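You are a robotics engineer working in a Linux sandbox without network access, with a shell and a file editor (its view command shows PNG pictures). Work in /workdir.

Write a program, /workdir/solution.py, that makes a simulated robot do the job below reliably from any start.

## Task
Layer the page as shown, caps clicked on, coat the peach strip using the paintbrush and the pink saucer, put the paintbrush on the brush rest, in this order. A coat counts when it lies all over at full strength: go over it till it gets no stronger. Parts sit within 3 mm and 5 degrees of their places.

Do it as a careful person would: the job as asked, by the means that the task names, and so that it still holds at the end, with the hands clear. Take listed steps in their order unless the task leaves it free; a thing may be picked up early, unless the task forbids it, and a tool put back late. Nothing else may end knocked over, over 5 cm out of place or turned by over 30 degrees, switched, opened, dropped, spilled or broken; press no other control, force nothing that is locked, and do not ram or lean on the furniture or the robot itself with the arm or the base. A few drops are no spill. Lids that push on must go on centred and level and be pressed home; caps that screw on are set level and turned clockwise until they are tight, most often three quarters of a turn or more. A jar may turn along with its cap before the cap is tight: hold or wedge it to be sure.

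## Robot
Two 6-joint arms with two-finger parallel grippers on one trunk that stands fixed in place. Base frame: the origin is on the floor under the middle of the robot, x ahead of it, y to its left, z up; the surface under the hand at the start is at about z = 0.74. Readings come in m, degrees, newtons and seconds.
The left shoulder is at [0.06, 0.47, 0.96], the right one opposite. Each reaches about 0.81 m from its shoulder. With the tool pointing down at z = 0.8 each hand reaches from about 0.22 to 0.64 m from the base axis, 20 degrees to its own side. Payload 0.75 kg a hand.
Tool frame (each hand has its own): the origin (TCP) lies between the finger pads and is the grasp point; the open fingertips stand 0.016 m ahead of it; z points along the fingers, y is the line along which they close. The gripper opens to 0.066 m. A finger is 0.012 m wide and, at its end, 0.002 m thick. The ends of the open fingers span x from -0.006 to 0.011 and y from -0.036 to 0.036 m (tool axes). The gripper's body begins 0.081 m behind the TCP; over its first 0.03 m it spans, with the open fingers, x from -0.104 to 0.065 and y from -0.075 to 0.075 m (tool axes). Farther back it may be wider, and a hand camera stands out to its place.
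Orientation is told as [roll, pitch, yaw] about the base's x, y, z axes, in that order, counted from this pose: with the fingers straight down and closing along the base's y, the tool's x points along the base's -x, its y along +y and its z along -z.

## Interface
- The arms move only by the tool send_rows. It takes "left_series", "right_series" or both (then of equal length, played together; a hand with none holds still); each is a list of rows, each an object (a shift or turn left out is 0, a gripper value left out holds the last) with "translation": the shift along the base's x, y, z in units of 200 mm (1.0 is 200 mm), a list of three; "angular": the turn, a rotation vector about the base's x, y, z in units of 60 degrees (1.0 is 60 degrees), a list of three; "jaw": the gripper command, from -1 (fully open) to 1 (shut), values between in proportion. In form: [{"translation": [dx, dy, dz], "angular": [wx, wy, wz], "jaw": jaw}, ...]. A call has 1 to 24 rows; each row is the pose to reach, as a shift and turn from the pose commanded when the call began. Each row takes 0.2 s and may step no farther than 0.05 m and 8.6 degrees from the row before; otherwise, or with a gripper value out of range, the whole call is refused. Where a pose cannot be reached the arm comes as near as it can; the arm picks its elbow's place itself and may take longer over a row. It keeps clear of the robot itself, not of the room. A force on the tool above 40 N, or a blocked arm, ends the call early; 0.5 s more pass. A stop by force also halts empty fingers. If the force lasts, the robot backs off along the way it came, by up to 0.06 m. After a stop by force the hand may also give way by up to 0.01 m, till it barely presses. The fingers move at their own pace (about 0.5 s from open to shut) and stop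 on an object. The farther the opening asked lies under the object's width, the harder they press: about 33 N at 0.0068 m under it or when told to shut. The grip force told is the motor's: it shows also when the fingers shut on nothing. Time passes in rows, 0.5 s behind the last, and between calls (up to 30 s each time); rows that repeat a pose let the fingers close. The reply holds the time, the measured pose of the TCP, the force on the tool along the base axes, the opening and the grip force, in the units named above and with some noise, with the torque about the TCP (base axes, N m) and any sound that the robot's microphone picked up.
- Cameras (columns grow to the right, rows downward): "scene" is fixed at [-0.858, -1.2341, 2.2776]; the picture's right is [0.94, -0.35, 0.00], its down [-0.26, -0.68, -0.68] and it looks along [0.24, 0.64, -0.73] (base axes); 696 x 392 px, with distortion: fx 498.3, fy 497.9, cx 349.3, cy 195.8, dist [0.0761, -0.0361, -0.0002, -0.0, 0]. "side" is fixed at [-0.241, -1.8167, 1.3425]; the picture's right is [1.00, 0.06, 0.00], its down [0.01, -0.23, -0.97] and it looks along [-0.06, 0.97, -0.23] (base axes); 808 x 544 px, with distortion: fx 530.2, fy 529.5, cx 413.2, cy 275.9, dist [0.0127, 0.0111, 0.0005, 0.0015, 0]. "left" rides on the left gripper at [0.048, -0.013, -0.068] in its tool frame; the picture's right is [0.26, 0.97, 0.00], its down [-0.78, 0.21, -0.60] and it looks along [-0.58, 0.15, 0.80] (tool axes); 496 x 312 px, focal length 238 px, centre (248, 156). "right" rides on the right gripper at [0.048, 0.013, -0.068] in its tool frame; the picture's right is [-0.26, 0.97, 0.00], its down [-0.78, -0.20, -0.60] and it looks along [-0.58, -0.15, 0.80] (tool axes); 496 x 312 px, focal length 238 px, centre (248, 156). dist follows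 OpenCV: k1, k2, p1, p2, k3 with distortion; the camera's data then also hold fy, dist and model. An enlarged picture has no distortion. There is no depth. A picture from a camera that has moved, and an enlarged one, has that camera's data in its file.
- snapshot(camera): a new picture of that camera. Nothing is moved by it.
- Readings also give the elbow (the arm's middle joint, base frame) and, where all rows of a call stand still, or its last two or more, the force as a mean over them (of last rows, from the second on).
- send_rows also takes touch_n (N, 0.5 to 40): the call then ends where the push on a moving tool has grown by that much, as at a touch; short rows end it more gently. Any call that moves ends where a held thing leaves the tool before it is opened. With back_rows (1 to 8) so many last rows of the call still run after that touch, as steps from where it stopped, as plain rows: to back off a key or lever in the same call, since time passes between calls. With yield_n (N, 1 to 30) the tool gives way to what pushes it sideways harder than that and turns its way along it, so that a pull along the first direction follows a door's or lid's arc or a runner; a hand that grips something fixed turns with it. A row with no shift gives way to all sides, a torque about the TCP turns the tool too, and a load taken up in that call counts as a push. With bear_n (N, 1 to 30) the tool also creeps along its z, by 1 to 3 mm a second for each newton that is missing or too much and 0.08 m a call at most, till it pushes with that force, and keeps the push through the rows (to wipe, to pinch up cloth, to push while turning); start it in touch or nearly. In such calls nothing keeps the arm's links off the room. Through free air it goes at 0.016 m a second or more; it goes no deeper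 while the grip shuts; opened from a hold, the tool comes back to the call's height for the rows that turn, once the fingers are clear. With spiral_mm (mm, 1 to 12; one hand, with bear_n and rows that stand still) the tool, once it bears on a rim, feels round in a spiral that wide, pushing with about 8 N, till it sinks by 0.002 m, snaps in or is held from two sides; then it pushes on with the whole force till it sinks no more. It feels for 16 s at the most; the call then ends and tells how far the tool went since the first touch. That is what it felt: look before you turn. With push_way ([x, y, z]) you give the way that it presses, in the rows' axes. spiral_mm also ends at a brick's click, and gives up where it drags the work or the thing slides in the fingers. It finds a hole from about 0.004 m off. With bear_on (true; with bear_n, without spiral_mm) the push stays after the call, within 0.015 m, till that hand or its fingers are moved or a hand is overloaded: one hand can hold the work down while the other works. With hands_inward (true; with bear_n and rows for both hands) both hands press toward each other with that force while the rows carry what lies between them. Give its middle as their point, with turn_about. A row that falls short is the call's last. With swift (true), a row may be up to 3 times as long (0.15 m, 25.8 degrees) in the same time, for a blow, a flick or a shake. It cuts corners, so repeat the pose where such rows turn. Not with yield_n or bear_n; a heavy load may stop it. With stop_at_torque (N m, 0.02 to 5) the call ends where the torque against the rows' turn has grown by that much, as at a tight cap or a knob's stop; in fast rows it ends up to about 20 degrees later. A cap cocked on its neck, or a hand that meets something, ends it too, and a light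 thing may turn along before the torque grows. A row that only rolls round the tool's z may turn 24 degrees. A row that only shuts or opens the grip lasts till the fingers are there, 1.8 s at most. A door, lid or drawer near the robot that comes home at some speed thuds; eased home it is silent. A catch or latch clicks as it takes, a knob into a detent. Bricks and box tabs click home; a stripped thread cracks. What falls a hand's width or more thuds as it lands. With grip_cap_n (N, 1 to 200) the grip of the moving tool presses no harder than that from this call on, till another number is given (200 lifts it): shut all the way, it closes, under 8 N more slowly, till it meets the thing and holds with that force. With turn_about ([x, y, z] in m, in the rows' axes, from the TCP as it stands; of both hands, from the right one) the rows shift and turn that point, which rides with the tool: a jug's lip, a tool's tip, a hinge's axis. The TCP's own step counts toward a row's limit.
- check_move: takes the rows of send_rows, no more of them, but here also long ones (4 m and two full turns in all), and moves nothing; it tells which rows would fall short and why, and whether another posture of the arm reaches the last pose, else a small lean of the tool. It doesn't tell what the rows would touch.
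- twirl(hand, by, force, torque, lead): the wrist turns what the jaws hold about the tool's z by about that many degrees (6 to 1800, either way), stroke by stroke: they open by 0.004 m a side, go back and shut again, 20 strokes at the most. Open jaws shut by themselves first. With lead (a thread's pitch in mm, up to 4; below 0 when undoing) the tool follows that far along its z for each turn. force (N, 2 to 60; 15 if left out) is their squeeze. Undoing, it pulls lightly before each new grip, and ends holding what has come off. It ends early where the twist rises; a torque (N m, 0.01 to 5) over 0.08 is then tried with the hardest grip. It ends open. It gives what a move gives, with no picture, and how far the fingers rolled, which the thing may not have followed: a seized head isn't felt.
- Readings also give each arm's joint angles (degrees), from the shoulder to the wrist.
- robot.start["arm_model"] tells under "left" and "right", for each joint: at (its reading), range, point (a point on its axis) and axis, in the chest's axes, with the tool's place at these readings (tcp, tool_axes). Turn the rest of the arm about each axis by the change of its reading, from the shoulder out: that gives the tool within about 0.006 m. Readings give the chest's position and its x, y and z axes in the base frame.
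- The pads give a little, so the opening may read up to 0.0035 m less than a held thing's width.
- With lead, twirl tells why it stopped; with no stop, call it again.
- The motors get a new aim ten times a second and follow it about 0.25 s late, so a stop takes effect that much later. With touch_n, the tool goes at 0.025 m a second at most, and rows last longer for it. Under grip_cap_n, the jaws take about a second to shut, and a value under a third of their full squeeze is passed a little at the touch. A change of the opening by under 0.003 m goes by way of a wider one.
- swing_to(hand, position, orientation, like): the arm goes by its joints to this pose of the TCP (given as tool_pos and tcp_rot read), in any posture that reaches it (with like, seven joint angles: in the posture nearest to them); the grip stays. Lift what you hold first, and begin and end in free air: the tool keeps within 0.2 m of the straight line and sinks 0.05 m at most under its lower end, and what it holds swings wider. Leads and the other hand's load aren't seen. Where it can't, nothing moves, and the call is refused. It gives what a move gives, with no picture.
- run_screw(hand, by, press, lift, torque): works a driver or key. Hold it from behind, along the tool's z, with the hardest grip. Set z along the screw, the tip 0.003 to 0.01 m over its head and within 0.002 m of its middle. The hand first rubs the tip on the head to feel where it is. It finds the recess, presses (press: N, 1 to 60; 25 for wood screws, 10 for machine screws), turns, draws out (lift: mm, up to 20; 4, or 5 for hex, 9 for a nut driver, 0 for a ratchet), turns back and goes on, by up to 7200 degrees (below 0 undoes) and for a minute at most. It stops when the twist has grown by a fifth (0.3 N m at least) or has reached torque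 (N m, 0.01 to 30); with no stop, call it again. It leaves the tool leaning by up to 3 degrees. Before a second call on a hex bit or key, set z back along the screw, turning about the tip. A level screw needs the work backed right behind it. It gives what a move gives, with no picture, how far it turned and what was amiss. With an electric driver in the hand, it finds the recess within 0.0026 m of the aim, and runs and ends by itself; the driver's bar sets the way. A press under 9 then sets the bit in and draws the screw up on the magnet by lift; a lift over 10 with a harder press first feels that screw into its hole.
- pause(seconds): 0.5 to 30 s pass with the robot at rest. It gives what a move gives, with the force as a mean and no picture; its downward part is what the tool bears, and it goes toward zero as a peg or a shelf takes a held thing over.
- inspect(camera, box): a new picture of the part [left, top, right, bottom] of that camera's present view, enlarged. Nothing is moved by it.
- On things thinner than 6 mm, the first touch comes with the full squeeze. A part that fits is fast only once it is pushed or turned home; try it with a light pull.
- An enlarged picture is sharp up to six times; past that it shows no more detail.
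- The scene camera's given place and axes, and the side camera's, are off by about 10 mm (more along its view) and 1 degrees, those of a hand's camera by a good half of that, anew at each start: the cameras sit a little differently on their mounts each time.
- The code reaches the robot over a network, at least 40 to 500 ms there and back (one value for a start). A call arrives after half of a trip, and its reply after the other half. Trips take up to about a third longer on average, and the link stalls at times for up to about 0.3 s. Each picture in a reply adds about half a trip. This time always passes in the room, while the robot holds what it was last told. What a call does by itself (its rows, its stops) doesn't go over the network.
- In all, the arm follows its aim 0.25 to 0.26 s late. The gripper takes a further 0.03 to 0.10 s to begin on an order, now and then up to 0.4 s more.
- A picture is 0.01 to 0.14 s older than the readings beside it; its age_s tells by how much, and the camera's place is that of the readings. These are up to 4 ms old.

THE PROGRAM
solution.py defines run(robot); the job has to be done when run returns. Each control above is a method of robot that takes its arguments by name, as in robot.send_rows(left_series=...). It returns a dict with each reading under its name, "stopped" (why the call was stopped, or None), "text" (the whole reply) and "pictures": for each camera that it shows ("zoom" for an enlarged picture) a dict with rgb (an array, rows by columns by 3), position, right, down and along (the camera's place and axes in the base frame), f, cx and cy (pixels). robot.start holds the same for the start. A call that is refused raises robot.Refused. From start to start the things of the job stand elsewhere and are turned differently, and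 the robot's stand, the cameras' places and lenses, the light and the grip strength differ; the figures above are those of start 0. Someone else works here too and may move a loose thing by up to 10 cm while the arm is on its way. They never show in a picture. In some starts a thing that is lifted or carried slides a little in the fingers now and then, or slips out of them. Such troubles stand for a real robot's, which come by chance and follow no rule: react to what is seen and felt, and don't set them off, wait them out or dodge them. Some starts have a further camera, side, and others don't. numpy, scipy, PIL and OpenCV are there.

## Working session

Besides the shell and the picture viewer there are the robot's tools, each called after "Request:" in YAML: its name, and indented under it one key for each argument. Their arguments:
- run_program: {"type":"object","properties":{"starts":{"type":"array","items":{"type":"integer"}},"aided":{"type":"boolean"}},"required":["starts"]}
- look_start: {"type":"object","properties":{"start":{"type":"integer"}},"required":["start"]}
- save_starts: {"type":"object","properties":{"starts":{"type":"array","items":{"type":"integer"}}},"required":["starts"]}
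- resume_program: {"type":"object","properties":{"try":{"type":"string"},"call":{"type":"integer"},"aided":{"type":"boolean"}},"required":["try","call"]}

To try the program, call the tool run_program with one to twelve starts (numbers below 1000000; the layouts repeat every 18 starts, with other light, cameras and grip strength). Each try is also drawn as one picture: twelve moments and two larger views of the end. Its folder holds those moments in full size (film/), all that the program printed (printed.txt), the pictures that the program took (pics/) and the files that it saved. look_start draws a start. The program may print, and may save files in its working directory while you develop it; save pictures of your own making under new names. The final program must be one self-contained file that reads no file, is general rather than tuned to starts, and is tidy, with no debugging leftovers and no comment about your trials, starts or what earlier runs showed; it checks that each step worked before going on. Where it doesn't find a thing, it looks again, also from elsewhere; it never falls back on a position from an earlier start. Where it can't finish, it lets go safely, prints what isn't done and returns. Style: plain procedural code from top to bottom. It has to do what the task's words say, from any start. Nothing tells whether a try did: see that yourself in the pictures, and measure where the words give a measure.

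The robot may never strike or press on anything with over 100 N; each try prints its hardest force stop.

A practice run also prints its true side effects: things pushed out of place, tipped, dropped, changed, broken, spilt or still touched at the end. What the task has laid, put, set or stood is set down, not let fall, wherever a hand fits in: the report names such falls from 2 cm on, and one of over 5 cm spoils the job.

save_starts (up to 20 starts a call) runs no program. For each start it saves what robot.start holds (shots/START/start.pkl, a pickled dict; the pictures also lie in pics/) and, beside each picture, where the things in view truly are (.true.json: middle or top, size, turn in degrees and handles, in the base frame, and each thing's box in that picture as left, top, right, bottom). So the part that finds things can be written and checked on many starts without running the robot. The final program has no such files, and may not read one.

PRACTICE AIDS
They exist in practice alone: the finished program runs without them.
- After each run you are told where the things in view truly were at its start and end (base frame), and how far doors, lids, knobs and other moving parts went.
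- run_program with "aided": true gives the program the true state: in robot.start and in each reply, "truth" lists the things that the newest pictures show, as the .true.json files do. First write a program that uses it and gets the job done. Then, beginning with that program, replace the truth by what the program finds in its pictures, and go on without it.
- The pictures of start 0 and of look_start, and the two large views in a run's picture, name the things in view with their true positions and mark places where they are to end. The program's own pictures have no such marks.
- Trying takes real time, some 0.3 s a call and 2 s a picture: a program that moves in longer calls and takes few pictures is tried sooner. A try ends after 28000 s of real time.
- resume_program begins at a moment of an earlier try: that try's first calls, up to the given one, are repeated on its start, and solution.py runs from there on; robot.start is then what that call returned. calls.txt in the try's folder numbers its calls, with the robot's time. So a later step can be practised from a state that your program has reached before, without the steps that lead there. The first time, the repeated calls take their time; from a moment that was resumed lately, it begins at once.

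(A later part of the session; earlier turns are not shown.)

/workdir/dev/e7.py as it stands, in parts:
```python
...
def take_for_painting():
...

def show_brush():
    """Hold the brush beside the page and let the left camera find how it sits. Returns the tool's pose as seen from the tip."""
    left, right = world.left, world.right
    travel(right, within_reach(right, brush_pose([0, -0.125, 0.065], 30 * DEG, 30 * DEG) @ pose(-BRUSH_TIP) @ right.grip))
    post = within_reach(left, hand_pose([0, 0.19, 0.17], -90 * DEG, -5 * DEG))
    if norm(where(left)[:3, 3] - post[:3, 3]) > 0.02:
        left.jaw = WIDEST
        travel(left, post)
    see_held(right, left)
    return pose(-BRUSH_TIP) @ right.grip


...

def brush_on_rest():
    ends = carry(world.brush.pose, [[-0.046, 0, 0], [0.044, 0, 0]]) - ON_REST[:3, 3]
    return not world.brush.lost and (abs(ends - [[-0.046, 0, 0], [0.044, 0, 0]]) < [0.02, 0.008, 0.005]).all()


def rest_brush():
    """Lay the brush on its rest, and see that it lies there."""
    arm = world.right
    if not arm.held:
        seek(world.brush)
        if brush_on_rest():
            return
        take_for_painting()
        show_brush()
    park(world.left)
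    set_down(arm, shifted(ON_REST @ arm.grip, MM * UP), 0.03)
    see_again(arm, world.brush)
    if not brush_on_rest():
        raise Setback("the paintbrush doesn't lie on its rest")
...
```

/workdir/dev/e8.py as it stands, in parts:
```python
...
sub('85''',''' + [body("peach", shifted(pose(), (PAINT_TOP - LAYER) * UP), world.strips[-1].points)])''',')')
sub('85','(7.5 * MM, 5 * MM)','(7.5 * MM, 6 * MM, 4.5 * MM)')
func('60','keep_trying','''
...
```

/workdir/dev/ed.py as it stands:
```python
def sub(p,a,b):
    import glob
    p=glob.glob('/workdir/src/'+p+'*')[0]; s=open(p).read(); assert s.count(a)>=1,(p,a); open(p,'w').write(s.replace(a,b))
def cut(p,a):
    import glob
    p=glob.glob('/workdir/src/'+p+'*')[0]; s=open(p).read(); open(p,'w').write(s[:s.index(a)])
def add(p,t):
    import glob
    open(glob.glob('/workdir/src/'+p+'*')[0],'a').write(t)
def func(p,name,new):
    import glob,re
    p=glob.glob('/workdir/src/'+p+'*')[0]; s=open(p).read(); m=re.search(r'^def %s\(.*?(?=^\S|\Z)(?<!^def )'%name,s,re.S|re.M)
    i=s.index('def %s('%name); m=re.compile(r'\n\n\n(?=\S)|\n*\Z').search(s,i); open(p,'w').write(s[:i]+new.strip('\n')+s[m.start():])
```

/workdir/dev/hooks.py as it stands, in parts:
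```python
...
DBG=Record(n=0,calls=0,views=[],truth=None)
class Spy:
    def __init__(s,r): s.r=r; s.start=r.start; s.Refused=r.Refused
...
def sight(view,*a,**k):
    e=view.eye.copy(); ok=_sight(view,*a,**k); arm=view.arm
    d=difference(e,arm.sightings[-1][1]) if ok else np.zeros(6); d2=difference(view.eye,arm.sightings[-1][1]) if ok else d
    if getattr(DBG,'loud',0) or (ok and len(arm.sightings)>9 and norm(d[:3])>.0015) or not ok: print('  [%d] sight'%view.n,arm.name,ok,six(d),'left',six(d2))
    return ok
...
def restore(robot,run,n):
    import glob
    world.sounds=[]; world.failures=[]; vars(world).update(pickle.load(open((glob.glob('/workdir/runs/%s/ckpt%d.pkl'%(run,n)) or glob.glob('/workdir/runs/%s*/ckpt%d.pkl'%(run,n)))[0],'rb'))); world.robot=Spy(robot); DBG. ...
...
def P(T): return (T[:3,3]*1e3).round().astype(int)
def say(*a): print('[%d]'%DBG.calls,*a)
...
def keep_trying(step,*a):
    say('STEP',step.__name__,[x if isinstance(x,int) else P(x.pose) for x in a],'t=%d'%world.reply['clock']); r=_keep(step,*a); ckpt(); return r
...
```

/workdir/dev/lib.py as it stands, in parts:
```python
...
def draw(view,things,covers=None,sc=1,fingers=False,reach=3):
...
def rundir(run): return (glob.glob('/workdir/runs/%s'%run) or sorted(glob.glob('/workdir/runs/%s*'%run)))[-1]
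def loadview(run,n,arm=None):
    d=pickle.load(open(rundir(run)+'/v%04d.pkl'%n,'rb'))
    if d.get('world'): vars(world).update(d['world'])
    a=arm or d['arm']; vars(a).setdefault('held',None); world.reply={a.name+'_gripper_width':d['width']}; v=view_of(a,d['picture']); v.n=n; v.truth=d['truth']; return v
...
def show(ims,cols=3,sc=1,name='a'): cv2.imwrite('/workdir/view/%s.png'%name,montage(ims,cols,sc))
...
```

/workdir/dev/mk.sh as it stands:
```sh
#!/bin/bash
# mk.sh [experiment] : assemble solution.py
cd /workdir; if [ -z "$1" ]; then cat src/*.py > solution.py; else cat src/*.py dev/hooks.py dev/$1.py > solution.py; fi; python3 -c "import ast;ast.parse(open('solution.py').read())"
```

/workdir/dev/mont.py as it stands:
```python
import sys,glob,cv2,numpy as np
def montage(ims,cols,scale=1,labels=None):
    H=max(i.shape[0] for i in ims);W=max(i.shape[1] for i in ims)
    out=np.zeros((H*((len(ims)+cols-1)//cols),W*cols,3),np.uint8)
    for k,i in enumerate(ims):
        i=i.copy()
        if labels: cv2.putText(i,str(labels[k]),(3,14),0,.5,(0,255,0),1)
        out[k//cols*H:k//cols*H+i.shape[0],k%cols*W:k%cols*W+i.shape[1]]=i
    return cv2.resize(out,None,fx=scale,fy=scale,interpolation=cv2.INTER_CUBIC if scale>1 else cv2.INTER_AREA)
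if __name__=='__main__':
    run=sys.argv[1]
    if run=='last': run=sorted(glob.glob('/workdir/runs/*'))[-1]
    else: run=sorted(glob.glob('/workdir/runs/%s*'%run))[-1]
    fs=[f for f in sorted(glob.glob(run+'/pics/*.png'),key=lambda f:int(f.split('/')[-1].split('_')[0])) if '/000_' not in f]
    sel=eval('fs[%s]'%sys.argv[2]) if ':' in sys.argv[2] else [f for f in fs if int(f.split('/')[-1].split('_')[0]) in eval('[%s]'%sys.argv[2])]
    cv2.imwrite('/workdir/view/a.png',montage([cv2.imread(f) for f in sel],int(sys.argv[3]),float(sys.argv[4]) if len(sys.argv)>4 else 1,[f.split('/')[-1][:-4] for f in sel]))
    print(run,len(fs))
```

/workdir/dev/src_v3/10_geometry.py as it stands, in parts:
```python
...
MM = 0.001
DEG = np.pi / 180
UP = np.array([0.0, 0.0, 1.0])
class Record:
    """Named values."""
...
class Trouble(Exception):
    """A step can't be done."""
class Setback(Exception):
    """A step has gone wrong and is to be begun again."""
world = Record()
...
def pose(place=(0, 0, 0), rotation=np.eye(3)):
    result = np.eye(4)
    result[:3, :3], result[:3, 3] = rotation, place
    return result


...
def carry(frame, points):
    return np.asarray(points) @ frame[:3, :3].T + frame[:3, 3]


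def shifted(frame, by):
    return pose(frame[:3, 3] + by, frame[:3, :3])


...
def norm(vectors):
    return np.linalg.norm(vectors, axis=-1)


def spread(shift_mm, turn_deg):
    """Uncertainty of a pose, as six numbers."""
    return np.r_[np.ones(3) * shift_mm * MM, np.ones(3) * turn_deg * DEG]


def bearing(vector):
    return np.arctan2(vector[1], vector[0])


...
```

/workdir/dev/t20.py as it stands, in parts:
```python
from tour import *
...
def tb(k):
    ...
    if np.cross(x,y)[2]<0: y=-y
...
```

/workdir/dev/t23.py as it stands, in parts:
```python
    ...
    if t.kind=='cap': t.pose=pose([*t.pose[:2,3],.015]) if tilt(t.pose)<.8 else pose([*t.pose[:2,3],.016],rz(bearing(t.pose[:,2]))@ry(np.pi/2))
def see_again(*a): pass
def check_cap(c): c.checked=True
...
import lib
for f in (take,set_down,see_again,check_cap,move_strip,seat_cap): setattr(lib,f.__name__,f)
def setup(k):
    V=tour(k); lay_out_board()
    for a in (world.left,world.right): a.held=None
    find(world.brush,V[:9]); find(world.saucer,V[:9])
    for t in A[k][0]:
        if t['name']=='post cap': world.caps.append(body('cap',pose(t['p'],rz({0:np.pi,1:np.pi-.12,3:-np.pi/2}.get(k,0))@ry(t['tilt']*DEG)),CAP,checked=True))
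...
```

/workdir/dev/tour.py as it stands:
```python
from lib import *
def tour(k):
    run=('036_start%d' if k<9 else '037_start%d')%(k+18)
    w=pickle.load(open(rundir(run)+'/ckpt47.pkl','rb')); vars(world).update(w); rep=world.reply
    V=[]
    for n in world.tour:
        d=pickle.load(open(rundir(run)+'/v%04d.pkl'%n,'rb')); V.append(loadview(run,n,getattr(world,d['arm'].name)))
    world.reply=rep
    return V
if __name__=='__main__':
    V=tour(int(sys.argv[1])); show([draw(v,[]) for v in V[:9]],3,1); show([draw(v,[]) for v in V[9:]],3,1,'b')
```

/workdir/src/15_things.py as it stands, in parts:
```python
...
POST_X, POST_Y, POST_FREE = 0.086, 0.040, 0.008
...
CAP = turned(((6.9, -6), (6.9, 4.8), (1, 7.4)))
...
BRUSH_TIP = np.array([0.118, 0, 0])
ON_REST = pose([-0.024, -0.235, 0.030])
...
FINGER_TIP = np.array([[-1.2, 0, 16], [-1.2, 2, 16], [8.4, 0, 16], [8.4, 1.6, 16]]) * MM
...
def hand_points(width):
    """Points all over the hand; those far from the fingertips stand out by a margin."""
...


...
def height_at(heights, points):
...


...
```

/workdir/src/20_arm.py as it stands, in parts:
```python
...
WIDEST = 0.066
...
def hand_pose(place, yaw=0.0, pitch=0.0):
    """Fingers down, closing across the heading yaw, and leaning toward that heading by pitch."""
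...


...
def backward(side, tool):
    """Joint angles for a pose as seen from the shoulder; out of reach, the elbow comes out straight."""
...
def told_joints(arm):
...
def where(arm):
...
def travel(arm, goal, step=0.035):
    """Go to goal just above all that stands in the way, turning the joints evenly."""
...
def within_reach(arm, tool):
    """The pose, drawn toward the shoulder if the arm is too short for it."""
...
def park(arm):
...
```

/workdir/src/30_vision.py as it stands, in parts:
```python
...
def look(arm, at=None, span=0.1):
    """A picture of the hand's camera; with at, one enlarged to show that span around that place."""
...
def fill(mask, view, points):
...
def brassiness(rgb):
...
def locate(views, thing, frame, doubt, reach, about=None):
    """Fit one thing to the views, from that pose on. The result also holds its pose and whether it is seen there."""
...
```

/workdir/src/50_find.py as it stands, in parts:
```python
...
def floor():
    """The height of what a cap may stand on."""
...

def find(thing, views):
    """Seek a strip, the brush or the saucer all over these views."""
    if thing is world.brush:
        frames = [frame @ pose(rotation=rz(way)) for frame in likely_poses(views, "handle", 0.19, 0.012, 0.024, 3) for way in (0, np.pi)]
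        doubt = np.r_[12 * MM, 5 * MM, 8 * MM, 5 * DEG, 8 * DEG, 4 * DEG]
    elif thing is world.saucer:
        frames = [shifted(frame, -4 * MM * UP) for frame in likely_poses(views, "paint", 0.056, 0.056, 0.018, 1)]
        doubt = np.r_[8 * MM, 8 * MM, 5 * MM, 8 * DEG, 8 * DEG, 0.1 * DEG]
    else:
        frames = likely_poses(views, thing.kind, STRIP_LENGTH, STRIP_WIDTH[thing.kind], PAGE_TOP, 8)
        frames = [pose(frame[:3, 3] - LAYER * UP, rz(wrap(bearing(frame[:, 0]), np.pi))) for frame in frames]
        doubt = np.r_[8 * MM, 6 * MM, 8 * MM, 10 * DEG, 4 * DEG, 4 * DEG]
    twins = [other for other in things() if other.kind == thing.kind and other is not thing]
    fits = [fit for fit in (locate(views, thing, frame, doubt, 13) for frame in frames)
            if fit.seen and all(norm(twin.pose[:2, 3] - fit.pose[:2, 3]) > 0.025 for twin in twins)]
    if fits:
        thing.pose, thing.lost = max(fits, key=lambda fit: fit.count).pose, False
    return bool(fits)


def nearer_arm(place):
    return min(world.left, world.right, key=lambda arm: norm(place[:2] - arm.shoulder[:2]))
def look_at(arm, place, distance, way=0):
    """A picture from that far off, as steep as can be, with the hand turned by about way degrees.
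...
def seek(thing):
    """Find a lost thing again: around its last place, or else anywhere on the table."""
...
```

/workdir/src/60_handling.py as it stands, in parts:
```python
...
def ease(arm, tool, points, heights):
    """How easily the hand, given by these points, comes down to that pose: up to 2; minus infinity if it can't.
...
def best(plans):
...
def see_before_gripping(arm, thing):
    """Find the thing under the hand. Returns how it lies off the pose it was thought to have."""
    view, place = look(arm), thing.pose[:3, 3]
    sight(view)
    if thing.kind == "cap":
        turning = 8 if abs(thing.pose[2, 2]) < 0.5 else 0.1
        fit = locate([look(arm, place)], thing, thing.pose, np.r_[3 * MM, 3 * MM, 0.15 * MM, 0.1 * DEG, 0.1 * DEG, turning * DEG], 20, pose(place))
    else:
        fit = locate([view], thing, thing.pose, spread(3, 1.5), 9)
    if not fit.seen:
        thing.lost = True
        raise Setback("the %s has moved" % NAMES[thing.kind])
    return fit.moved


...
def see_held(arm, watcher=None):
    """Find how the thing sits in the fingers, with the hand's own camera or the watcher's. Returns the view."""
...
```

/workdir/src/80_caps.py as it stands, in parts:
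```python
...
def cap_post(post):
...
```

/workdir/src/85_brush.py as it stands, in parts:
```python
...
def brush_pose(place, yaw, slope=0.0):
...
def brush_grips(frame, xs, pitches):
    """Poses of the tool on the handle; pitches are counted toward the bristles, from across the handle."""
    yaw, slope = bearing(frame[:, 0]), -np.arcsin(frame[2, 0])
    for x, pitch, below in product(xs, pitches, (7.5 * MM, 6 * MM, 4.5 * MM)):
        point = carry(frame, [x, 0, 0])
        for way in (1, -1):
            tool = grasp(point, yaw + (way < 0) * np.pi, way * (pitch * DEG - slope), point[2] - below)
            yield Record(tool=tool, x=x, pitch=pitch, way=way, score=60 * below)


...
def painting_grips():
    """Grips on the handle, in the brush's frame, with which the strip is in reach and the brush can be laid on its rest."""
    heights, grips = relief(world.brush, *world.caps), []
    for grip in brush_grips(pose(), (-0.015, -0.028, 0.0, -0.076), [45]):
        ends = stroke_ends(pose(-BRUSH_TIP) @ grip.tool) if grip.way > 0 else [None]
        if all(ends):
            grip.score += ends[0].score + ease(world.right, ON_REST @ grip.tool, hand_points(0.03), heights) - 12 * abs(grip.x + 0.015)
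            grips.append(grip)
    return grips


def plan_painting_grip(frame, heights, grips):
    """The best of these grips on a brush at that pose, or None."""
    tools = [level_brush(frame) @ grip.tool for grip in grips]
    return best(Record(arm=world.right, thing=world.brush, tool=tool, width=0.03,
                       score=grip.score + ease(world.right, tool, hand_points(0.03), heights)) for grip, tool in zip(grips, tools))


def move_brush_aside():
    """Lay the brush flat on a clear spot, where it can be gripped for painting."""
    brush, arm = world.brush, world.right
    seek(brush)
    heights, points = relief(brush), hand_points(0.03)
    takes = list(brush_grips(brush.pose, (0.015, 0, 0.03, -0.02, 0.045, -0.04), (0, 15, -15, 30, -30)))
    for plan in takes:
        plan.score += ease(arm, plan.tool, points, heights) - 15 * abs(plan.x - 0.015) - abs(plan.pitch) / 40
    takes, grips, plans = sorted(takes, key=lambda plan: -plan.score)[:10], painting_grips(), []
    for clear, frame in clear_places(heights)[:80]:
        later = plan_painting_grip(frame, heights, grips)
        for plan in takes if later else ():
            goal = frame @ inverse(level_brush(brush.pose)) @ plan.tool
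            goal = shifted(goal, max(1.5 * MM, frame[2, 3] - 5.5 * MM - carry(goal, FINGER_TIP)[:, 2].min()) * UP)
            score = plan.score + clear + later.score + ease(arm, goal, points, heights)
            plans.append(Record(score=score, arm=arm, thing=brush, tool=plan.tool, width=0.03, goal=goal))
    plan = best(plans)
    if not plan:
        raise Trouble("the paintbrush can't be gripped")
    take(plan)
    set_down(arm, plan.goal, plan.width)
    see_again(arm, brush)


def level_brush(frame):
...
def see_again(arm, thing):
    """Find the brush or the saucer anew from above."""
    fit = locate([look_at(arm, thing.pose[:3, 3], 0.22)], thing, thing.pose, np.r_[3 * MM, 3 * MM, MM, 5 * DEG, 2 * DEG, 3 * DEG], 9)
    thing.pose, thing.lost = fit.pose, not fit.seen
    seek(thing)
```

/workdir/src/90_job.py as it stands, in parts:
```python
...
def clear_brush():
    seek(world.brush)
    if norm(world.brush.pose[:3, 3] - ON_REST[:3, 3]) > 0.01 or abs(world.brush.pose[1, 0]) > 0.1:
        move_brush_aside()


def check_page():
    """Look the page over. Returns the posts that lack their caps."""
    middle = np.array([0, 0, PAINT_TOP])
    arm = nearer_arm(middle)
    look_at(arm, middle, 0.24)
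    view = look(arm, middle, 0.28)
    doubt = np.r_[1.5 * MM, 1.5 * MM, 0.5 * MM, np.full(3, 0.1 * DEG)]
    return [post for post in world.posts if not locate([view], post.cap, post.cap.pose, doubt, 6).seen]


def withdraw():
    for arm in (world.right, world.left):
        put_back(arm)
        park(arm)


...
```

```bash
cd /workdir; cut -c1-170 runs/043_start0/printed.txt | head -150
```

```text
[401] STEP cap_post [array([-86,   0,  33])] t=655
[401] TAKE left cap [-157   37    6] tilt 89 yaw 178 pitch 20 w 0.03 score -1.51
  [406] sight left True [ 0.1  0.5 -1.6 -0.2  0.2 -0. ] left [ 0.   0.6 -1.5 -0.1  0.3  0.1]
[407]   loc see_before_g cap [ 0.1  0.2  0.4 -2.6 -0.   0. ] 30 0.77 True
[408]   settle 1.3 mm 0
[409]   settle 0.4 mm 0
[410]   held 0.0123 [-0.7  0.3 -0.4 -0.9  0.  -2.5]
[412]   settle 0.9 mm 0
  [413] let go [ -9.3 140.   29.2] F [-0.3, 0.7, -0.1] None w 0.0123 32.9
[418] check [-11 140  16] -> [(array([ -9, 141,  14]), 88, -7)]
[418] TAKE left cap [ -9 141  14] tilt 88 yaw -7 pitch -34 w 0.03 score 2.10
  [420] sight left False [0. 0. 0. 0. 0. 0.] left [0. 0. 0. 0. 0. 0.]
[421]   loc see_before_g cap [ 0.   0.2 -1.2 -0.6 -0.   0. ] 52 0.83 True
[422]   settle 1.3 mm 0
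[425]   settle 0.8 mm 2
[426]   held 0.0125 [ 3.   0.3  2.   0.3 -0.  -0.5]
[429]   settle 1.6 mm 1
  [430] let go [-13.7 206.8  27.4] F [0.0, -0.1, -0.6] None w 0.0125 32.7
  [434] sight left False [0. 0. 0. 0. 0. 0.] left [0. 0. 0. 0. 0. 0.]
[435] check [-10 201  17] -> [(array([ -9, 202,  15]), 0, -153)]
[435] TAKE left cap [ -9 202  15] tilt 0 yaw -29 pitch 0 w 0.03 score 3.48
  [437] sight left False [0. 0. 0. 0. 0. 0.] left [0. 0. 0. 0. 0. 0.]
[438]   loc see_before_g cap [-0.4 -0.4  0.  -0.   0.   0. ] 57 0.90 True
[439]   settle 0.8 mm 0
[440]   settle 0.8 mm 0
[441]   held 0.0125 [ 0.  -0.5  1.4  0.  -0.  -0. ]
  [443] sight left True [ 2.4  3.7 -0.9  1.2 -0.   0.2] left [ 2.2  3.6 -0.8  1.2 -0.   0.2]
[444]   loc <genexpr> cap [ 1.3 -0.6 -1.1 -0.8 -1.3 -0. ] 36 1.00 True
[444]   loc <genexpr> cap [ 1.4 -0.6 -1.2 -1.  -1.   0.1] 36 1.00 True
[444]   loc seat_cap post [-2.4 -0.8 -0.   0.   0.  -0. ] 11 0.48 False
[446]   settle 0.3 mm 2
  [448] heard: snap
[448]   press 12 from 7.0 to [-1.  -1.2 -0.8] [2.3, -4.55, 12.51] ['snap']
  [448] let go [-85.6  -3.4  51.3] F [1.9, -3.7, 13.4] [2.3, -4.55, 12.51] w 0.0125 33.7
CKPT  450
[450] STEP check_page [] t=744
  [452] sight left True [ 1.6  2.5 -0.7  0.4 -0.3 -0. ] left [ 1.5  2.6 -0.5  0.4 -0.3 -0. ]
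[453]   loc check_page cap [ 0.5 -0.2 -0.  -0.  -0.   0. ] 18 0.86 True
[453]   loc check_page cap [-0.1 -0.9  0.1 -0.   0.   0. ] 14 0.78 False
[453]   loc check_page cap [ 0. -0.  0.  0.  0. -0.] 0 0.00 False
[453]   loc check_page cap [-1.1  0.  -0.1 -0.   0.  -0. ] 16 0.62 True
[453]   loc check_page cap [-0.3 -0.2 -0.  -0.   0.  -0. ] 21 1.00 True
[453]   loc check_page cap [-0.5 -0.6 -0.1 -0.  -0.  -0. ] 20 0.77 True
CKPT  453
[453] [array([ 86, -40,  29]), array([-86,  40,  29])]
[453] STEP coat_strip [] t=747
[453] TAKE right brush [  55 -512    9] tilt 3 yaw 30 pitch 47 w 0.03 score 6.07
  [456] sight right False [0. 0. 0. 0. 0. 0.] left [0. 0. 0. 0. 0. 0.]
[456]   loc see_before_g brush [-1.2 -0.2 -1.6  0.   1.6 -0.2] 72 0.92 True
[458]   settle 0.8 mm 1
[462]   settle 1.7 mm 3
[463]   held 0.0105 [-0.7 -0.1 -0.3  0.1  1.6  0.1]
  [466] sight left True [ 0.8  1.3 -0.8  0.4 -0.  -0.2] left [ 0.7  1.2 -0.7  0.3 -0.  -0.2]
[467]   loc <genexpr> brush [ 0. -0.  0. -0.  0. -0.] 0 0.00 False
[467]   loc <genexpr> brush [ 0. -0.  0.  0.  0.  0.] 0 0.00 False
[467] SETBACK the paintbrush sits badly in the fingers
[469]   settle 1.0 mm 1
  [470] let go [  35.6 -521.8   18.8] F [-0.9, -0.3, 3.0] None w 0.0103 32.9
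  [476] sight right False [0. 0. 0. 0. 0. 0.] left [0. 0. 0. 0. 0. 0.]
  [480] sight right False [0. 0. 0. 0. 0. 0.] left [0. 0. 0. 0. 0. 0.]
[480] FIND brush True [  55 -509    5] 30 6
[480] TAKE right brush [  55 -509    5] tilt 5 yaw 29 pitch 47 w 0.03 score 5.71
  [483] sight right False [0. 0. 0. 0. 0. 0.] left [0. 0. 0. 0. 0. 0.]
[483]   loc see_before_g brush [-2.5 -0.8  2.4 -0.8  2.2 -0.3] 72 0.90 True
[485]   settle 0.8 mm 1
[487]   settle 0.8 mm 1
[488]   held 0.0088 [-1.7 -0.8 -2.7  0.6  2.2 -0.5]
[492]   loc <genexpr> brush [ 0. -0. -0. -0.  0.  0.] 0 0.00 False
[492]   loc <genexpr> brush [ 0. -0. -0.  0.  0.  0.] 0 0.00 False
[492] SETBACK the paintbrush sits badly in the fingers
[493]   settle 1.6 mm 0
  [494] let go [  47.6 -514.3   19.9] F [-1.7, 0.1, 3.8] None w 0.0088 32.9
  [500] sight right False [0. 0. 0. 0. 0. 0.] left [0. 0. 0. 0. 0. 0.]
  [504] sight right False [0. 0. 0. 0. 0. 0.] left [0. 0. 0. 0. 0. 0.]
[504] FIND brush True [  59 -508    7] 29 9
[504] TAKE right brush [  59 -508    7] tilt 9 yaw 29 pitch 45 w 0.03 score 6.10
  [507] sight right False [0. 0. 0. 0. 0. 0.] left [0. 0. 0. 0. 0. 0.]
[507]   loc see_before_g brush [ 0.3 -1.  -0.  -0.1 -0.5 -0. ] 65 0.78 True
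[511]   settle 1.0 mm 3
[515]   settle 1.4 mm 3
[516]   held 0.0085 [-1.2 -0.9  0.5  0.1 -0.5 -0. ]
[520]   loc <genexpr> brush [ 0. -0. -0.  0. -0.  0.] 0 0.00 False
[520]   loc <genexpr> brush [ 0. -0. -0.  0.  0.  0.] 0 0.00 False
[520] SETBACK the paintbrush sits badly in the fingers
[521]   settle 2.0 mm 0
  [522] let go [  40.2 -518.4   18.8] F [-0.6, -1.3, 1.2] None w 0.0085 33.4
  [528] sight right False [0. 0. 0. 0. 0. 0.] left [0. 0. 0. 0. 0. 0.]
  [532] sight right False [0. 0. 0. 0. 0. 0.] left [0. 0. 0. 0. 0. 0.]
[532] FIND brush True [  58 -508    7] 29 6
[532] TAKE right brush [  58 -508    7] tilt 6 yaw 29 pitch 44 w 0.03 score 6.12
  [535] sight right False [0. 0. 0. 0. 0. 0.] left [0. 0. 0. 0. 0. 0.]
[535]   loc see_before_g brush [-1.4 -1.   0.4 -0.1 -0.6 -0.1] 64 0.80 True
[537]   settle 1.6 mm 1
[538]   settle 0.6 mm 0
[539]   held 0.0083 [ 1.3 -1.  -1.7  0.1 -0.6  0. ]
[543]   loc <genexpr> brush [-0.  0.  0.  0. -0. -0.] 0 0.00 False
[543]   loc <genexpr> brush [-0.  0.  0.  0. -0.  0.] 0 0.00 False
[543] SETBACK the paintbrush sits badly in the fingers
[547]   settle 1.0 mm 3
  [548] let go [  40.  -518.1   18.8] F [0.0, -1.5, 0.2] None w 0.0083 32.4
  [554] sight right False [0. 0. 0. 0. 0. 0.] left [0. 0. 0. 0. 0. 0.]
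  [558] sight right False [0. 0. 0. 0. 0. 0.] left [0. 0. 0. 0. 0. 0.]
[558] FIND brush True [  54 -505    7] 29 7
[558] TAKE right brush [  54 -505    7] tilt 6 yaw 29 pitch 48 w 0.03 score 5.82
  [561] sight right False [0. 0. 0. 0. 0. 0.] left [0. 0. 0. 0. 0. 0.]
[561]   loc see_before_g brush [-2.5 -0.9  0.1 -0.4  2.4 -0.4] 67 0.89 True
[563]   settle 1.3 mm 1
[564]   settle 0.7 mm 0
[565]   held 0.0088 [ 0.  -0.8 -2.4  0.4  2.4 -0.2]
[569]   loc <genexpr> brush [ 0. -0.  0. -0. -0.  0.] 0 0.00 False
[569]   loc <genexpr> brush [ 0. -0.  0.  0.  0.  0.] 0 0.00 False
[569] SETBACK the paintbrush sits badly in the fingers
[571]   settle 0.7 mm 1
  [572] let go [  50.2 -506.5   18.5] F [-2.0, 0.3, 5.0] None w 0.0088 33.0
  [578] sight right False [0. 0. 0. 0. 0. 0.] left [0. 0. 0. 0. 0. 0.]
  [582] sight right False [0. 0. 0. 0. 0. 0.] left [0. 0. 0. 0. 0. 0.]
[582] FIND brush True [  60 -501    8] 30 10
[582] TAKE right brush [  60 -501    8] tilt 10 yaw 29 pitch 46 w 0.03 score 6.01
  [585] sight right False [0. 0. 0. 0. 0. 0.] left [0. 0. 0. 0. 0. 0.]
[585]   loc see_before_g brush [-0.3 -1.2 -0.9 -0.2  0.2 -0.2] 62 0.77 True
[586]   settle 1.5 mm 0
[587]   settle 0.9 mm 0
[588]   held 0.0085 [ 0.4 -0.9 -0.7  0.2  0.2 -0. ]
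[592]   loc <genexpr> brush [ 0. -0. -0. -0. -0.  0.] 0 0.00 False
[592]   loc <genexpr> brush [ 0. -0. -0.  0. -0. -0.] 0 0.00 False
[592] SETBACK the paintbrush sits badly in the fingers
[594]   settle 1.1 mm 1
  [595] let go [  42.2 -511.    18.8] F [-0.5, 0.2, 1.7] None w 0.0085 33.1
  [601] sight right False [0. 0. 0. 0. 0. 0.] left [0. 0. 0. 0. 0. 0.]
  [605] sight right False [0. 0. 0. 0. 0. 0.] left [0. 0. 0. 0. 0. 0.]
[605] FIND brush True [  60 -500    8] 30 7
[605] TAKE right brush [  60 -500    8] tilt 6 yaw 30 pitch 48 w 0.03 score 5.92
  [608] sight right False [0. 0. 0. 0. 0. 0.] left [0. 0. 0. 0. 0. 0.]
[608]   loc see_before_g brush [-2.9 -0.9 -0.3  0.   0.7 -0. ] 56 0.73 True
[609]   settle 1.6 mm 0
[613]   settle 5.8 mm 3
[614]   held 0.0085 [ 2.2 -0.9 -7.4 -0.1  0.7 -0. ]
[618]   loc <genexpr> brush [-0.  0.  0. -0.  0. -0.] 0 0.00 False
[618]   loc <genexpr> brush [-0.  0.  0. -0.  0. -0.] 0 0.00 False
[618] SETBACK the paintbrush sits badly in the fingers
[625]   settle 4.9 mm 6
  [626] let go [  52.4 -506.7   24.6] F [-0.3, -0.2, -0.5] None w 0.0085 32.9
  [632] sight right False [0. 0. 0. 0. 0. 0.] left [0. 0. 0. 0. 0. 0.]
  [636] sight right False [0. 0. 0. 0. 0. 0.] left [0. 0. 0. 0. 0. 0.]
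[636] FIND brush True [  62 -499    7] 32 8
[636] TAKE right brush [  62 -499    7] tilt 7 yaw 32 pitch 46 w 0.03 score 6.09
  [639] sight right False [0. 0. 0. 0. 0. 0.] left [0. 0. 0. 0. 0. 0.]
[639]   loc see_before_g brush [-1.4 -0.9  0.7 -0.4  1.4 -0.2] 62 0.86 True
[646]   settle 5.2 mm 6
[650]   settle 5.2 mm 3
```

```bash
cd /workdir/dev; python3 - <<'EOF'
from lib import *
ims=[]
for n in (466,467,453,456,476,480):
    d=pickle.load(open(rundir('043')+'/v%04d.pkl'%n,'rb')); vars(world).update(d['world'])
    v=loadview('043',n,getattr(world,d['arm'].name))
    ims.append(draw(v,[world.brush]+world.caps,fingers=True))
show(ims,3)
EOF
```

```text
(no output)
```

View /workdir/view/a.png

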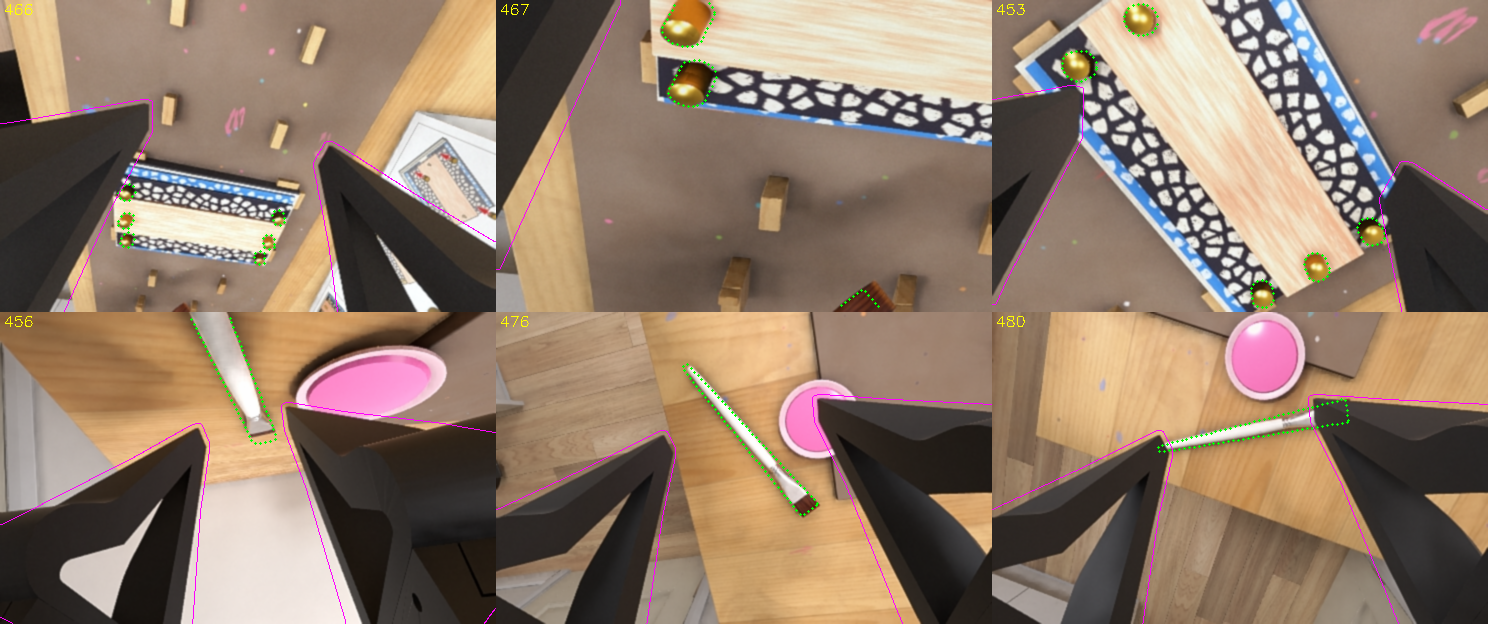

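```bash
cd /workdir/dev; python3 - <<'EOF'
from t20 import *
for k in (3,5,17,1,4):
    B=tb(k); print(k,B[:3,3]*1e3,np.arcsin(B[2,0])/DEG,np.arcsin(B[2,1])/DEG)
for n in (466,467,453):
    d=pickle.load(open(rundir('043')+'/v%04d.pkl'%n,'rb')); vars(world).update(d['world'])
    v=loadview('043',n,getattr(world,d['arm'].name)); b=brassiness(v.rgb)
    for p in world.posts:
        m=fill(np.zeros(b.shape,np.uint8),v,carry(p.cap.pose,CAP))>0
        m2=fill(np.zeros(b.shape,np.uint8),v,carry(shifted(p.cap.pose,[.025*-np.sign(p.pose[0,3]),0,0]),CAP))>0
        if m.any(): f=locate([v],p.cap,p.cap.pose,np.r_[1.5 * MM, 1.5 * MM, 0.5 * MM, np.full(3, 0.1 * DEG)],6); print(n,m.sum(),(b[m]>.35).mean().round(2),(b[m2]>.35).mean().round(2) if m2.any() else '',f.count,f.share)
EOF
```

```text
3 [ -23. -237.   16.] -1.185987092266292 -0.0018370752279546656
5 [  83. -245.   16.] -1.1929072602645387 0.0037384406110684454
17 [-126. -266.   16.] -1.1921968824087994 0.009919706885265047
1 [ -23. -235.   30.] 0.5968094512291782 0.0
4 [ -23. -235.   30.] 0.5968094512291778 0.0
466 184 0.4 0.0 7 0.6363636363636364
466 146 0.38 0.0 6 0.75
466 236 0.46 0.0 5 0.5
466 188 0.44 0.0 8 0.8888888888888888
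466 163 0.53 0.0 11 1.0
466 217 0.52 0.0 12 1.0
467 1665 0.74 0.0 15 0.5
467 1884 0.8 0.0 27 0.9
453 599 0.79 0.0 18 0.8571428571428571
453 559 0.7 0.0 14 0.7777777777777778
453 883 0.7 0.0 16 0.6153846153846154
453 581 0.77 0.0 21 1.0
453 879 0.7 0.0 20 0.7692307692307693
```

```bash
cd /workdir/dev; cat > e9.py <<'EOF'
from ed import *
sub('50','''        thing.pose, thing.lost = max(fits, key=lambda fit: fit.count).pose, False
    return bool(fits)
''','''        thing.pose, thing.lost = max(fits, key=lambda fit: fit.count).pose, False
        if thing is world.brush:
            lay_flat(thing)
    return bool(fits)
''')
sub('50','''def find(thing, views):''','''def lay_flat(brush):
    """A brush that is seen about flat on level ground, or on its rest, lies exactly so."""
    axis = np.linspace([-0.09, 0, 0], [0.09, 0, 0], 7)
    grounds = height_at(floor(), carry(brush.pose, axis))
    heights = [(grounds[0] + 6.8 * MM, 1.2 * DEG)] * int(np.ptp(grounds) < MM) + [(ON_REST[2, 3], 0)] * int(on_rest(brush))
    for height, slope in heights:
        flat = brush_pose([*brush.pose[:2, 3], height], bearing(brush.pose[:, 0]), slope)
        if norm(carry(flat, axis) - carry(brush.pose, axis)).max() < 0.007:
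            brush.pose = flat


def on_rest(brush):
    supports = np.array([[-0.046, 0, 0], [0.044, 0, 0]])
    return (abs(carry(brush.pose, supports) - carry(ON_REST, supports)) < [0.025, 0.008, 0.007]).all()


def find(thing, views):''')
sub('85','''    thing.pose, thing.lost = fit.pose, not fit.seen
    seek(thing)
''','''    thing.pose, thing.lost = fit.pose, not fit.seen
    lay_flat(thing)
    seek(thing)
''')
func('85','see_again','''
def see_brush():
    """Find the brush anew from above."""
    brush = world.brush
    view = look_at(world.right, brush.pose[:3, 3], 0.22)
    fit = locate([view], brush, brush.pose, np.r_[3 * MM, 3 * MM, MM, 5 * DEG, 2 * DEG, 3 * DEG], 9)
    brush.pose, brush.lost = fit.pose, not fit.seen
    lay_flat(brush)
    seek(brush)
''')
sub('85','see_again(arm, brush)','see_brush()')
sub('87','see_again(arm, world.brush)','see_brush()')
sub('87','''def brush_on_rest():
    ends = carry(world.brush.pose, [[-0.046, 0, 0], [0.044, 0, 0]]) - ON_REST[:3, 3]
    return not world.brush.lost and (abs(ends - [[-0.046, 0, 0], [0.044, 0, 0]]) < [0.02, 0.008, 0.005]).all()


''','')
sub('87','brush_on_rest()','on_rest(world.brush)')
sub('90','if norm(world.brush.pose[:3, 3] - ON_REST[:3, 3]) > 0.01 or abs(world.brush.pose[1, 0]) > 0.1:','if not on_rest(world.brush):')
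sub('60','''    else:
        fit = locate([view], thing, thing.pose, spread(3, 1.5), 9)
''','''    else:
        doubt = np.r_[3 * MM, 3 * MM, 0.4 * MM, DEG, 0.3 * DEG, 1.5 * DEG] if thing is world.brush else spread(3, 1.5)
        fit = locate([view], thing, thing.pose, doubt, 9)
''')
sub('85','(7.5 * MM, 6 * MM, 4.5 * MM)','(7.5 * MM, 5 * MM)')
func('85','plan_painting_grip','''
def plan_painting_grip(frame, heights, grips):
    """The best of these grips on a brush at that pose, or None. The fingertips may just touch the ground."""
    plans, points = [], hand_points(0.03)
    for grip in grips:
        tool = level_brush(frame) @ grip.tool
        score = grip.score + ease(world.right, shifted(tool, 1.5 * MM * UP), points, heights)
        plans.append(Record(score=score, arm=world.right, thing=world.brush, tool=tool, width=0.03))
    return best(plans)
''')
sub('85','(-0.015, -0.028, 0.0, -0.076)','(-0.015, 0.0, -0.076)')
func('87','show_brush','''
def watch_page():
    """Bring the left hand to where its camera sees the whole page and what is held beside it."""
    arm = world.left
    post = within_reach(arm, hand_pose([0, 0.24, 0.22], -90 * DEG, 8 * DEG))
    if norm(where(arm)[:3, 3] - post[:3, 3]) > 0.02:
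        arm.jaw = WIDEST
        travel(arm, post)


def show_brush():
    """Let the left camera find how the brush sits in the fingers. Returns the tool's pose as seen from the tip."""
    arm = world.right
    travel(arm, within_reach(arm, brush_pose([0.03, -0.11, 0.06], 30 * DEG, 25 * DEG) @ pose(-BRUSH_TIP) @ arm.grip))
    watch_page()
    see_held(arm, world.left)
    return pose(-BRUSH_TIP) @ arm.grip
''')
func('90','check_page','''
def check_page():
    """See that every post has its cap, and cap it anew if not."""
    park(world.right)
    watch_page()
    sight(look(world.left))
    views = {side: look(world.left, [side * POST_X, 0, 0.04], 0.15) for side in (1, -1)}
    for post in filter(lambda post: post.cap, world.posts):
        view = views[np.sign(post.pose[0, 3])]
        inside = fill(np.zeros(view.fingers.shape, np.uint8), view, carry(post.cap.pose, CAP)) & ~view.fingers > 0
        if np.sum(brassiness(view.rgb)[inside] > 0.35) < 0.3 * inside.sum():
            post.cap.lost, post.cap = True, None
    for post in filter(lambda post: not post.cap, world.posts):
        cap_post(post)
''')
EOF
python3 e9.py; sed -i 's/def see_again(\*a): pass/def see_brush(*a): pass/; s/take,set_down,see_again/take,set_down,see_brush/; s/V=tour(k); lay_out_board()/V=tour(k); world.failures=[]; lay_out_board()/' t23.py
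cat > x22.py <<'EOF'
DBG.deep=1
def run(robot):
    restore(robot,'043',450); lay_flat(world.brush)
    keep_trying(check_page); keep_trying(coat_strip); keep_trying(rest_brush); keep_trying(withdraw)
EOF
cat >> hooks.py <<'EOF'
DBG.setbacks=0; DBG.most=99
def _si(s,m):
    Exception.__init__(s,m); say('SETBACK' if isinstance(s,Setback) else 'TROUBLE',m); DBG.setbacks+=1
    if DBG.setbacks>DBG.most: raise SystemExit
Setback.__init__=_si; Trouble.__init__=_si
EOF
echo "DBG.most=1" >> x22.py; ./mk.sh x22; python3 t23.py 0 13 | cut -c1-250
```

```text
== 0 [0.44 0.05 0.74] 6
  R brush [75, -243] 171/3 12.6 -> [60, -510, 8] 30/0 tilt 2; (0.5s)
  R blue [0, -150] 0/10 6.4 -> -40;  L blue [0, 225] 0/10 6.3 -> 40; (0.6s)  L black [0, 305] 0/10 6.1 -> 40;  L black [0, 375] 0/0 5.8 -> -40; (0.5s)  L peach [0, 138] 0/10 6.4 -> 0; (0.2s)  R cap [136, -112] 39/27 -1.2 -> [-130, -120, 16] 119/27 ti
  R cap [129, -246] -1/27 2.7 => 61/27 3.5; (0.5s)
  R cap [50, -276] 0/20 2.9 => 93/20 3.5; (0.5s)
  R cap [21, -314] 28/10 3.4 => 59/10 3.5; (0.4s)
  R cap [-33, -455] -34/34 2.4 => 49/34 3.5; (0.2s)
  L cap [-157, 38] -180/0 -0.8 -> [10, 200, 18] -29/0 tilt 89;  L cap [10, 200] -29/-34 2.1 -> [-10, 200, 18] -60/41 tilt 14;  L cap [-10, 200] -30/0 3.5 => -54/0 3.5; (1.3s)
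== 13 [0.54 0.15 0.74] 6
  R brush [-59, -209] 142/-13 10.7 -> [0, -495, 9] 165/-15 tilt 6; (0.5s)
  L blue [0, 225] 0/10 6.3 -> 40;  L blue [0, -150] 0/20 5.8 -> -40; (0.5s)  L black [0, 305] 0/10 6.2 -> 40;  L black [0, 375] 0/10 6.1 -> -40; (0.5s)  L peach [0, 138] 0/10 6.4 -> 0; (0.2s)  L cap [-176, -141] -56/20 3.0 => -56/20 3.5; (0.6s)
  L cap [-178, -35] -94/27 2.5 => -32/27 5.0; (0.5s)
  L cap [-109, -256] -57/27 2.3 => -80/27 3.5; (0.4s)
  R cap [-58, -217] 29/10 -1.0 -> [-130, -140, 17] 54/10 tilt 0;  L cap [-130, -140] -53/10 3.3 => -87/10 3.5; (0.9s)
  R cap [21, -275] 65/20 -0.7 -> [-130, -120, 16] 55/20 tilt 0;  L cap [-130, -120] -51/20 2.9 => -29/20 3.5; (0.7s)
  R cap [-115, -412] -15/20 -0.7 -> [-130, -120, 16] 55/20 tilt 0;  L cap [-130, -120] -51/10 3.4 => -39/10 3.5; (0.7s)
```

Request:
resume_program:
  try: "043_start0"
  call: 450

```text
start 0: the program ran to its end; ended at 779 s after 21 calls; force stops 2, the hardest at 42 N; side effects: none; picture: runs/044_start0/film.png
truly, at the start (base frame, m): blue strip middle [0.44, 0.275, 0.763], turned -90.0 degrees; blue strip middle [0.44, -0.1, 0.763], turned -90.0 degrees; black strip middle [0.44, 0.355, 0.763], turned -90.0 degrees; black strip middle [0.44, 0.425, 0.763], turned -90.0 degrees; peach strip middle [0.44, 0.188, 0.763], turned -90.0 degrees; post cap middle [0.461, -0.264, 0.755], turned 53.0 degrees; post cap middle [0.576, -0.062, 0.755], turned -141.0 degrees; post cap middle [0.283, 0.088, 0.747], turned 86.0 degrees; post cap middle [0.49, -0.226, 0.755], turned -106.0 degrees; post cap middle [0.407, -0.405, 0.746], turned 103.0 degrees; paintbrush middle [0.514, -0.193, 0.769], turned 171.0 degrees; pink saucer middle [0.496, -0.38, 0.753], turned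 12.0 degrees; brush rest top [0.415, -0.185, 0.765], turned 90.0 degrees; paintbrush bristles middle [0.41, -0.177, 0.773], turned to 0.1 degrees (shut -45.0, open 45.0); journal with brass posts middle [0.44, 0.05, 0.765], turned -90.0 degrees; brown work board middle [0.44, 0.05, 0.755], turned -90.0 degrees
truly, at the end (base frame, m): blue strip middle [0.438, 0.09, 0.763], turned -90.0 degrees; blue strip middle [0.438, 0.01, 0.763], turned -90.0 degrees; black strip middle [0.438, 0.09, 0.767], turned -90.0 degrees; black strip middle [0.438, 0.009, 0.767], turned -90.0 degrees; peach strip middle [0.438, 0.051, 0.771], turned -90.0 degrees; post cap middle [0.353, 0.01, 0.776], turned 99.0 degrees; post cap middle [0.525, 0.09, 0.776], turned -168.0 degrees; post cap middle [0.525, 0.01, 0.776], turned -26.0 degrees; post cap middle [0.353, 0.05, 0.78], turned 127.0 degrees; post cap middle [0.353, 0.09, 0.776], turned -73.0 degrees; post cap middle [0.525, 0.05, 0.78], turned -168.0 degrees; paintbrush middle [0.497, -0.461, 0.747], turned 30.0 degrees; pink saucer middle [0.495, -0.381, 0.753], turned 12.0 degrees; brush rest top [0.414, -0.185, 0.765], turned 90.0 degrees; paintbrush bristles middle [0.588, -0.408, 0.746], turned to 0.1 degrees (shut -45.0, open 45.0); narrow walnut board middle [0.72, -0.27, 0.51], turned -90.0 degrees
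truly, parts that move: paintbrush bristles turns from -45 (shut) to 45 (open) degrees: 0.1 at the start, 0.1 to 0.1 on the way, 0.1 at the end
[450] STEP check_page [] t=744
  [452] sight left True [ 1.   1.6 -0.4  0.1 -0.2 -0.2] left [ 0.8  1.4 -0.4  0.2 -0.1 -0.1]
CKPT  454
[454] STEP coat_strip [] t=748
[454] TAKE right brush [  55 -512    9] tilt 3 yaw 30 pitch 47 w 0.03 score 6.08
  [457] sight right False [0. 0. 0. 0. 0. 0.] left [0. 0. 0. 0. 0. 0.]
[457]   loc see_before_g brush [-3.9 -0.  -0.4  0.   0.1  0.2] 63 0.78 True
[459]   settle 0.6 mm 1
  [463] STOPPED stopped in row 1 (right hand): the force on the tool passed its limit at 41 N (the readings are from after the stop); the commanded pose is now the measured one
[464] SETBACK stopped in row 1 (right hand): the force on the tool passed its limit at 41 N (the readings are from after the stop); the commanded pose is now the measured one
[464] TAKE right brush [  51 -514    8] tilt 3 yaw 30 pitch 47 w 0.03 score 5.47
  [466] sight right False [0. 0. 0. 0. 0. 0.] left [0. 0. 0. 0. 0. 0.]
[466]   loc see_before_g brush [-1.6  0.1 -0.4  0.1  0.1 -0. ] 67 0.83 True
[468]   settle 1.4 mm 1
  [470] STOPPED stopped in row 1 (right hand): the force on the tool passed its limit at 42 N (the readings are from after the stop); the commanded pose is now the measured one
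[471] SETBACK stopped in row 1 (right hand): the force on the tool passed its limit at 42 N (the readings are from after the stop); the commanded pose is now the measured one
```

```bash
cd /workdir/dev; cat > x23.py <<'EOF'
_send=send
def send(arm,commands,**k):
    try: _send(arm,commands,**k)
    finally:
        r=world.reply; W=where(arm); say('z %.1f'%(carry(W,FINGER_TIP)[:,2].min()*1e3),P(W),'F',r[arm.name+'_ft_force'],'T',r[arm.name+'_wrist_torque'],'q',(told_joints(arm)/DEG).round(1),'cmd-q',((backward(arm.side,shifted(commands[-1],-arm.base))-told_joints(arm))/DEG).round(2))
DBG.most=0
def run(robot):
    restore(robot,'044',454); take_for_painting()
EOF
./mk.sh x23; sed -n '452,475p' ../runs/044_start0/calls.txt; ls ../runs/044_start0/film
```

```text
452 748.5 s snapshot
453 749.1 s inspect
454 749.5 s inspect
455 754.4 s send_rows
456 759.5 s send_rows
457 759.7 s snapshot
458 761.6 s send_rows
459 762.5 s send_rows
460 764.2 s send_rows
461 765.2 s send_rows
462 766.2 s send_rows
463 767.4 s send_rows
464 768.4 s swing_to
465 770.9 s send_rows
466 771.1 s snapshot
467 773.0 s send_rows
468 774.0 s send_rows
469 775.8 s send_rows
470 777.2 s send_rows
471 778.7 s swing_to
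00_653s.png
01_653s.png
02_688s.png
03_688s.png
04_688s.png
05_726s.png
06_726s.png
07_764s.png
08_764s.png
09_764s.png
10_779s.png
11_779s.png
```

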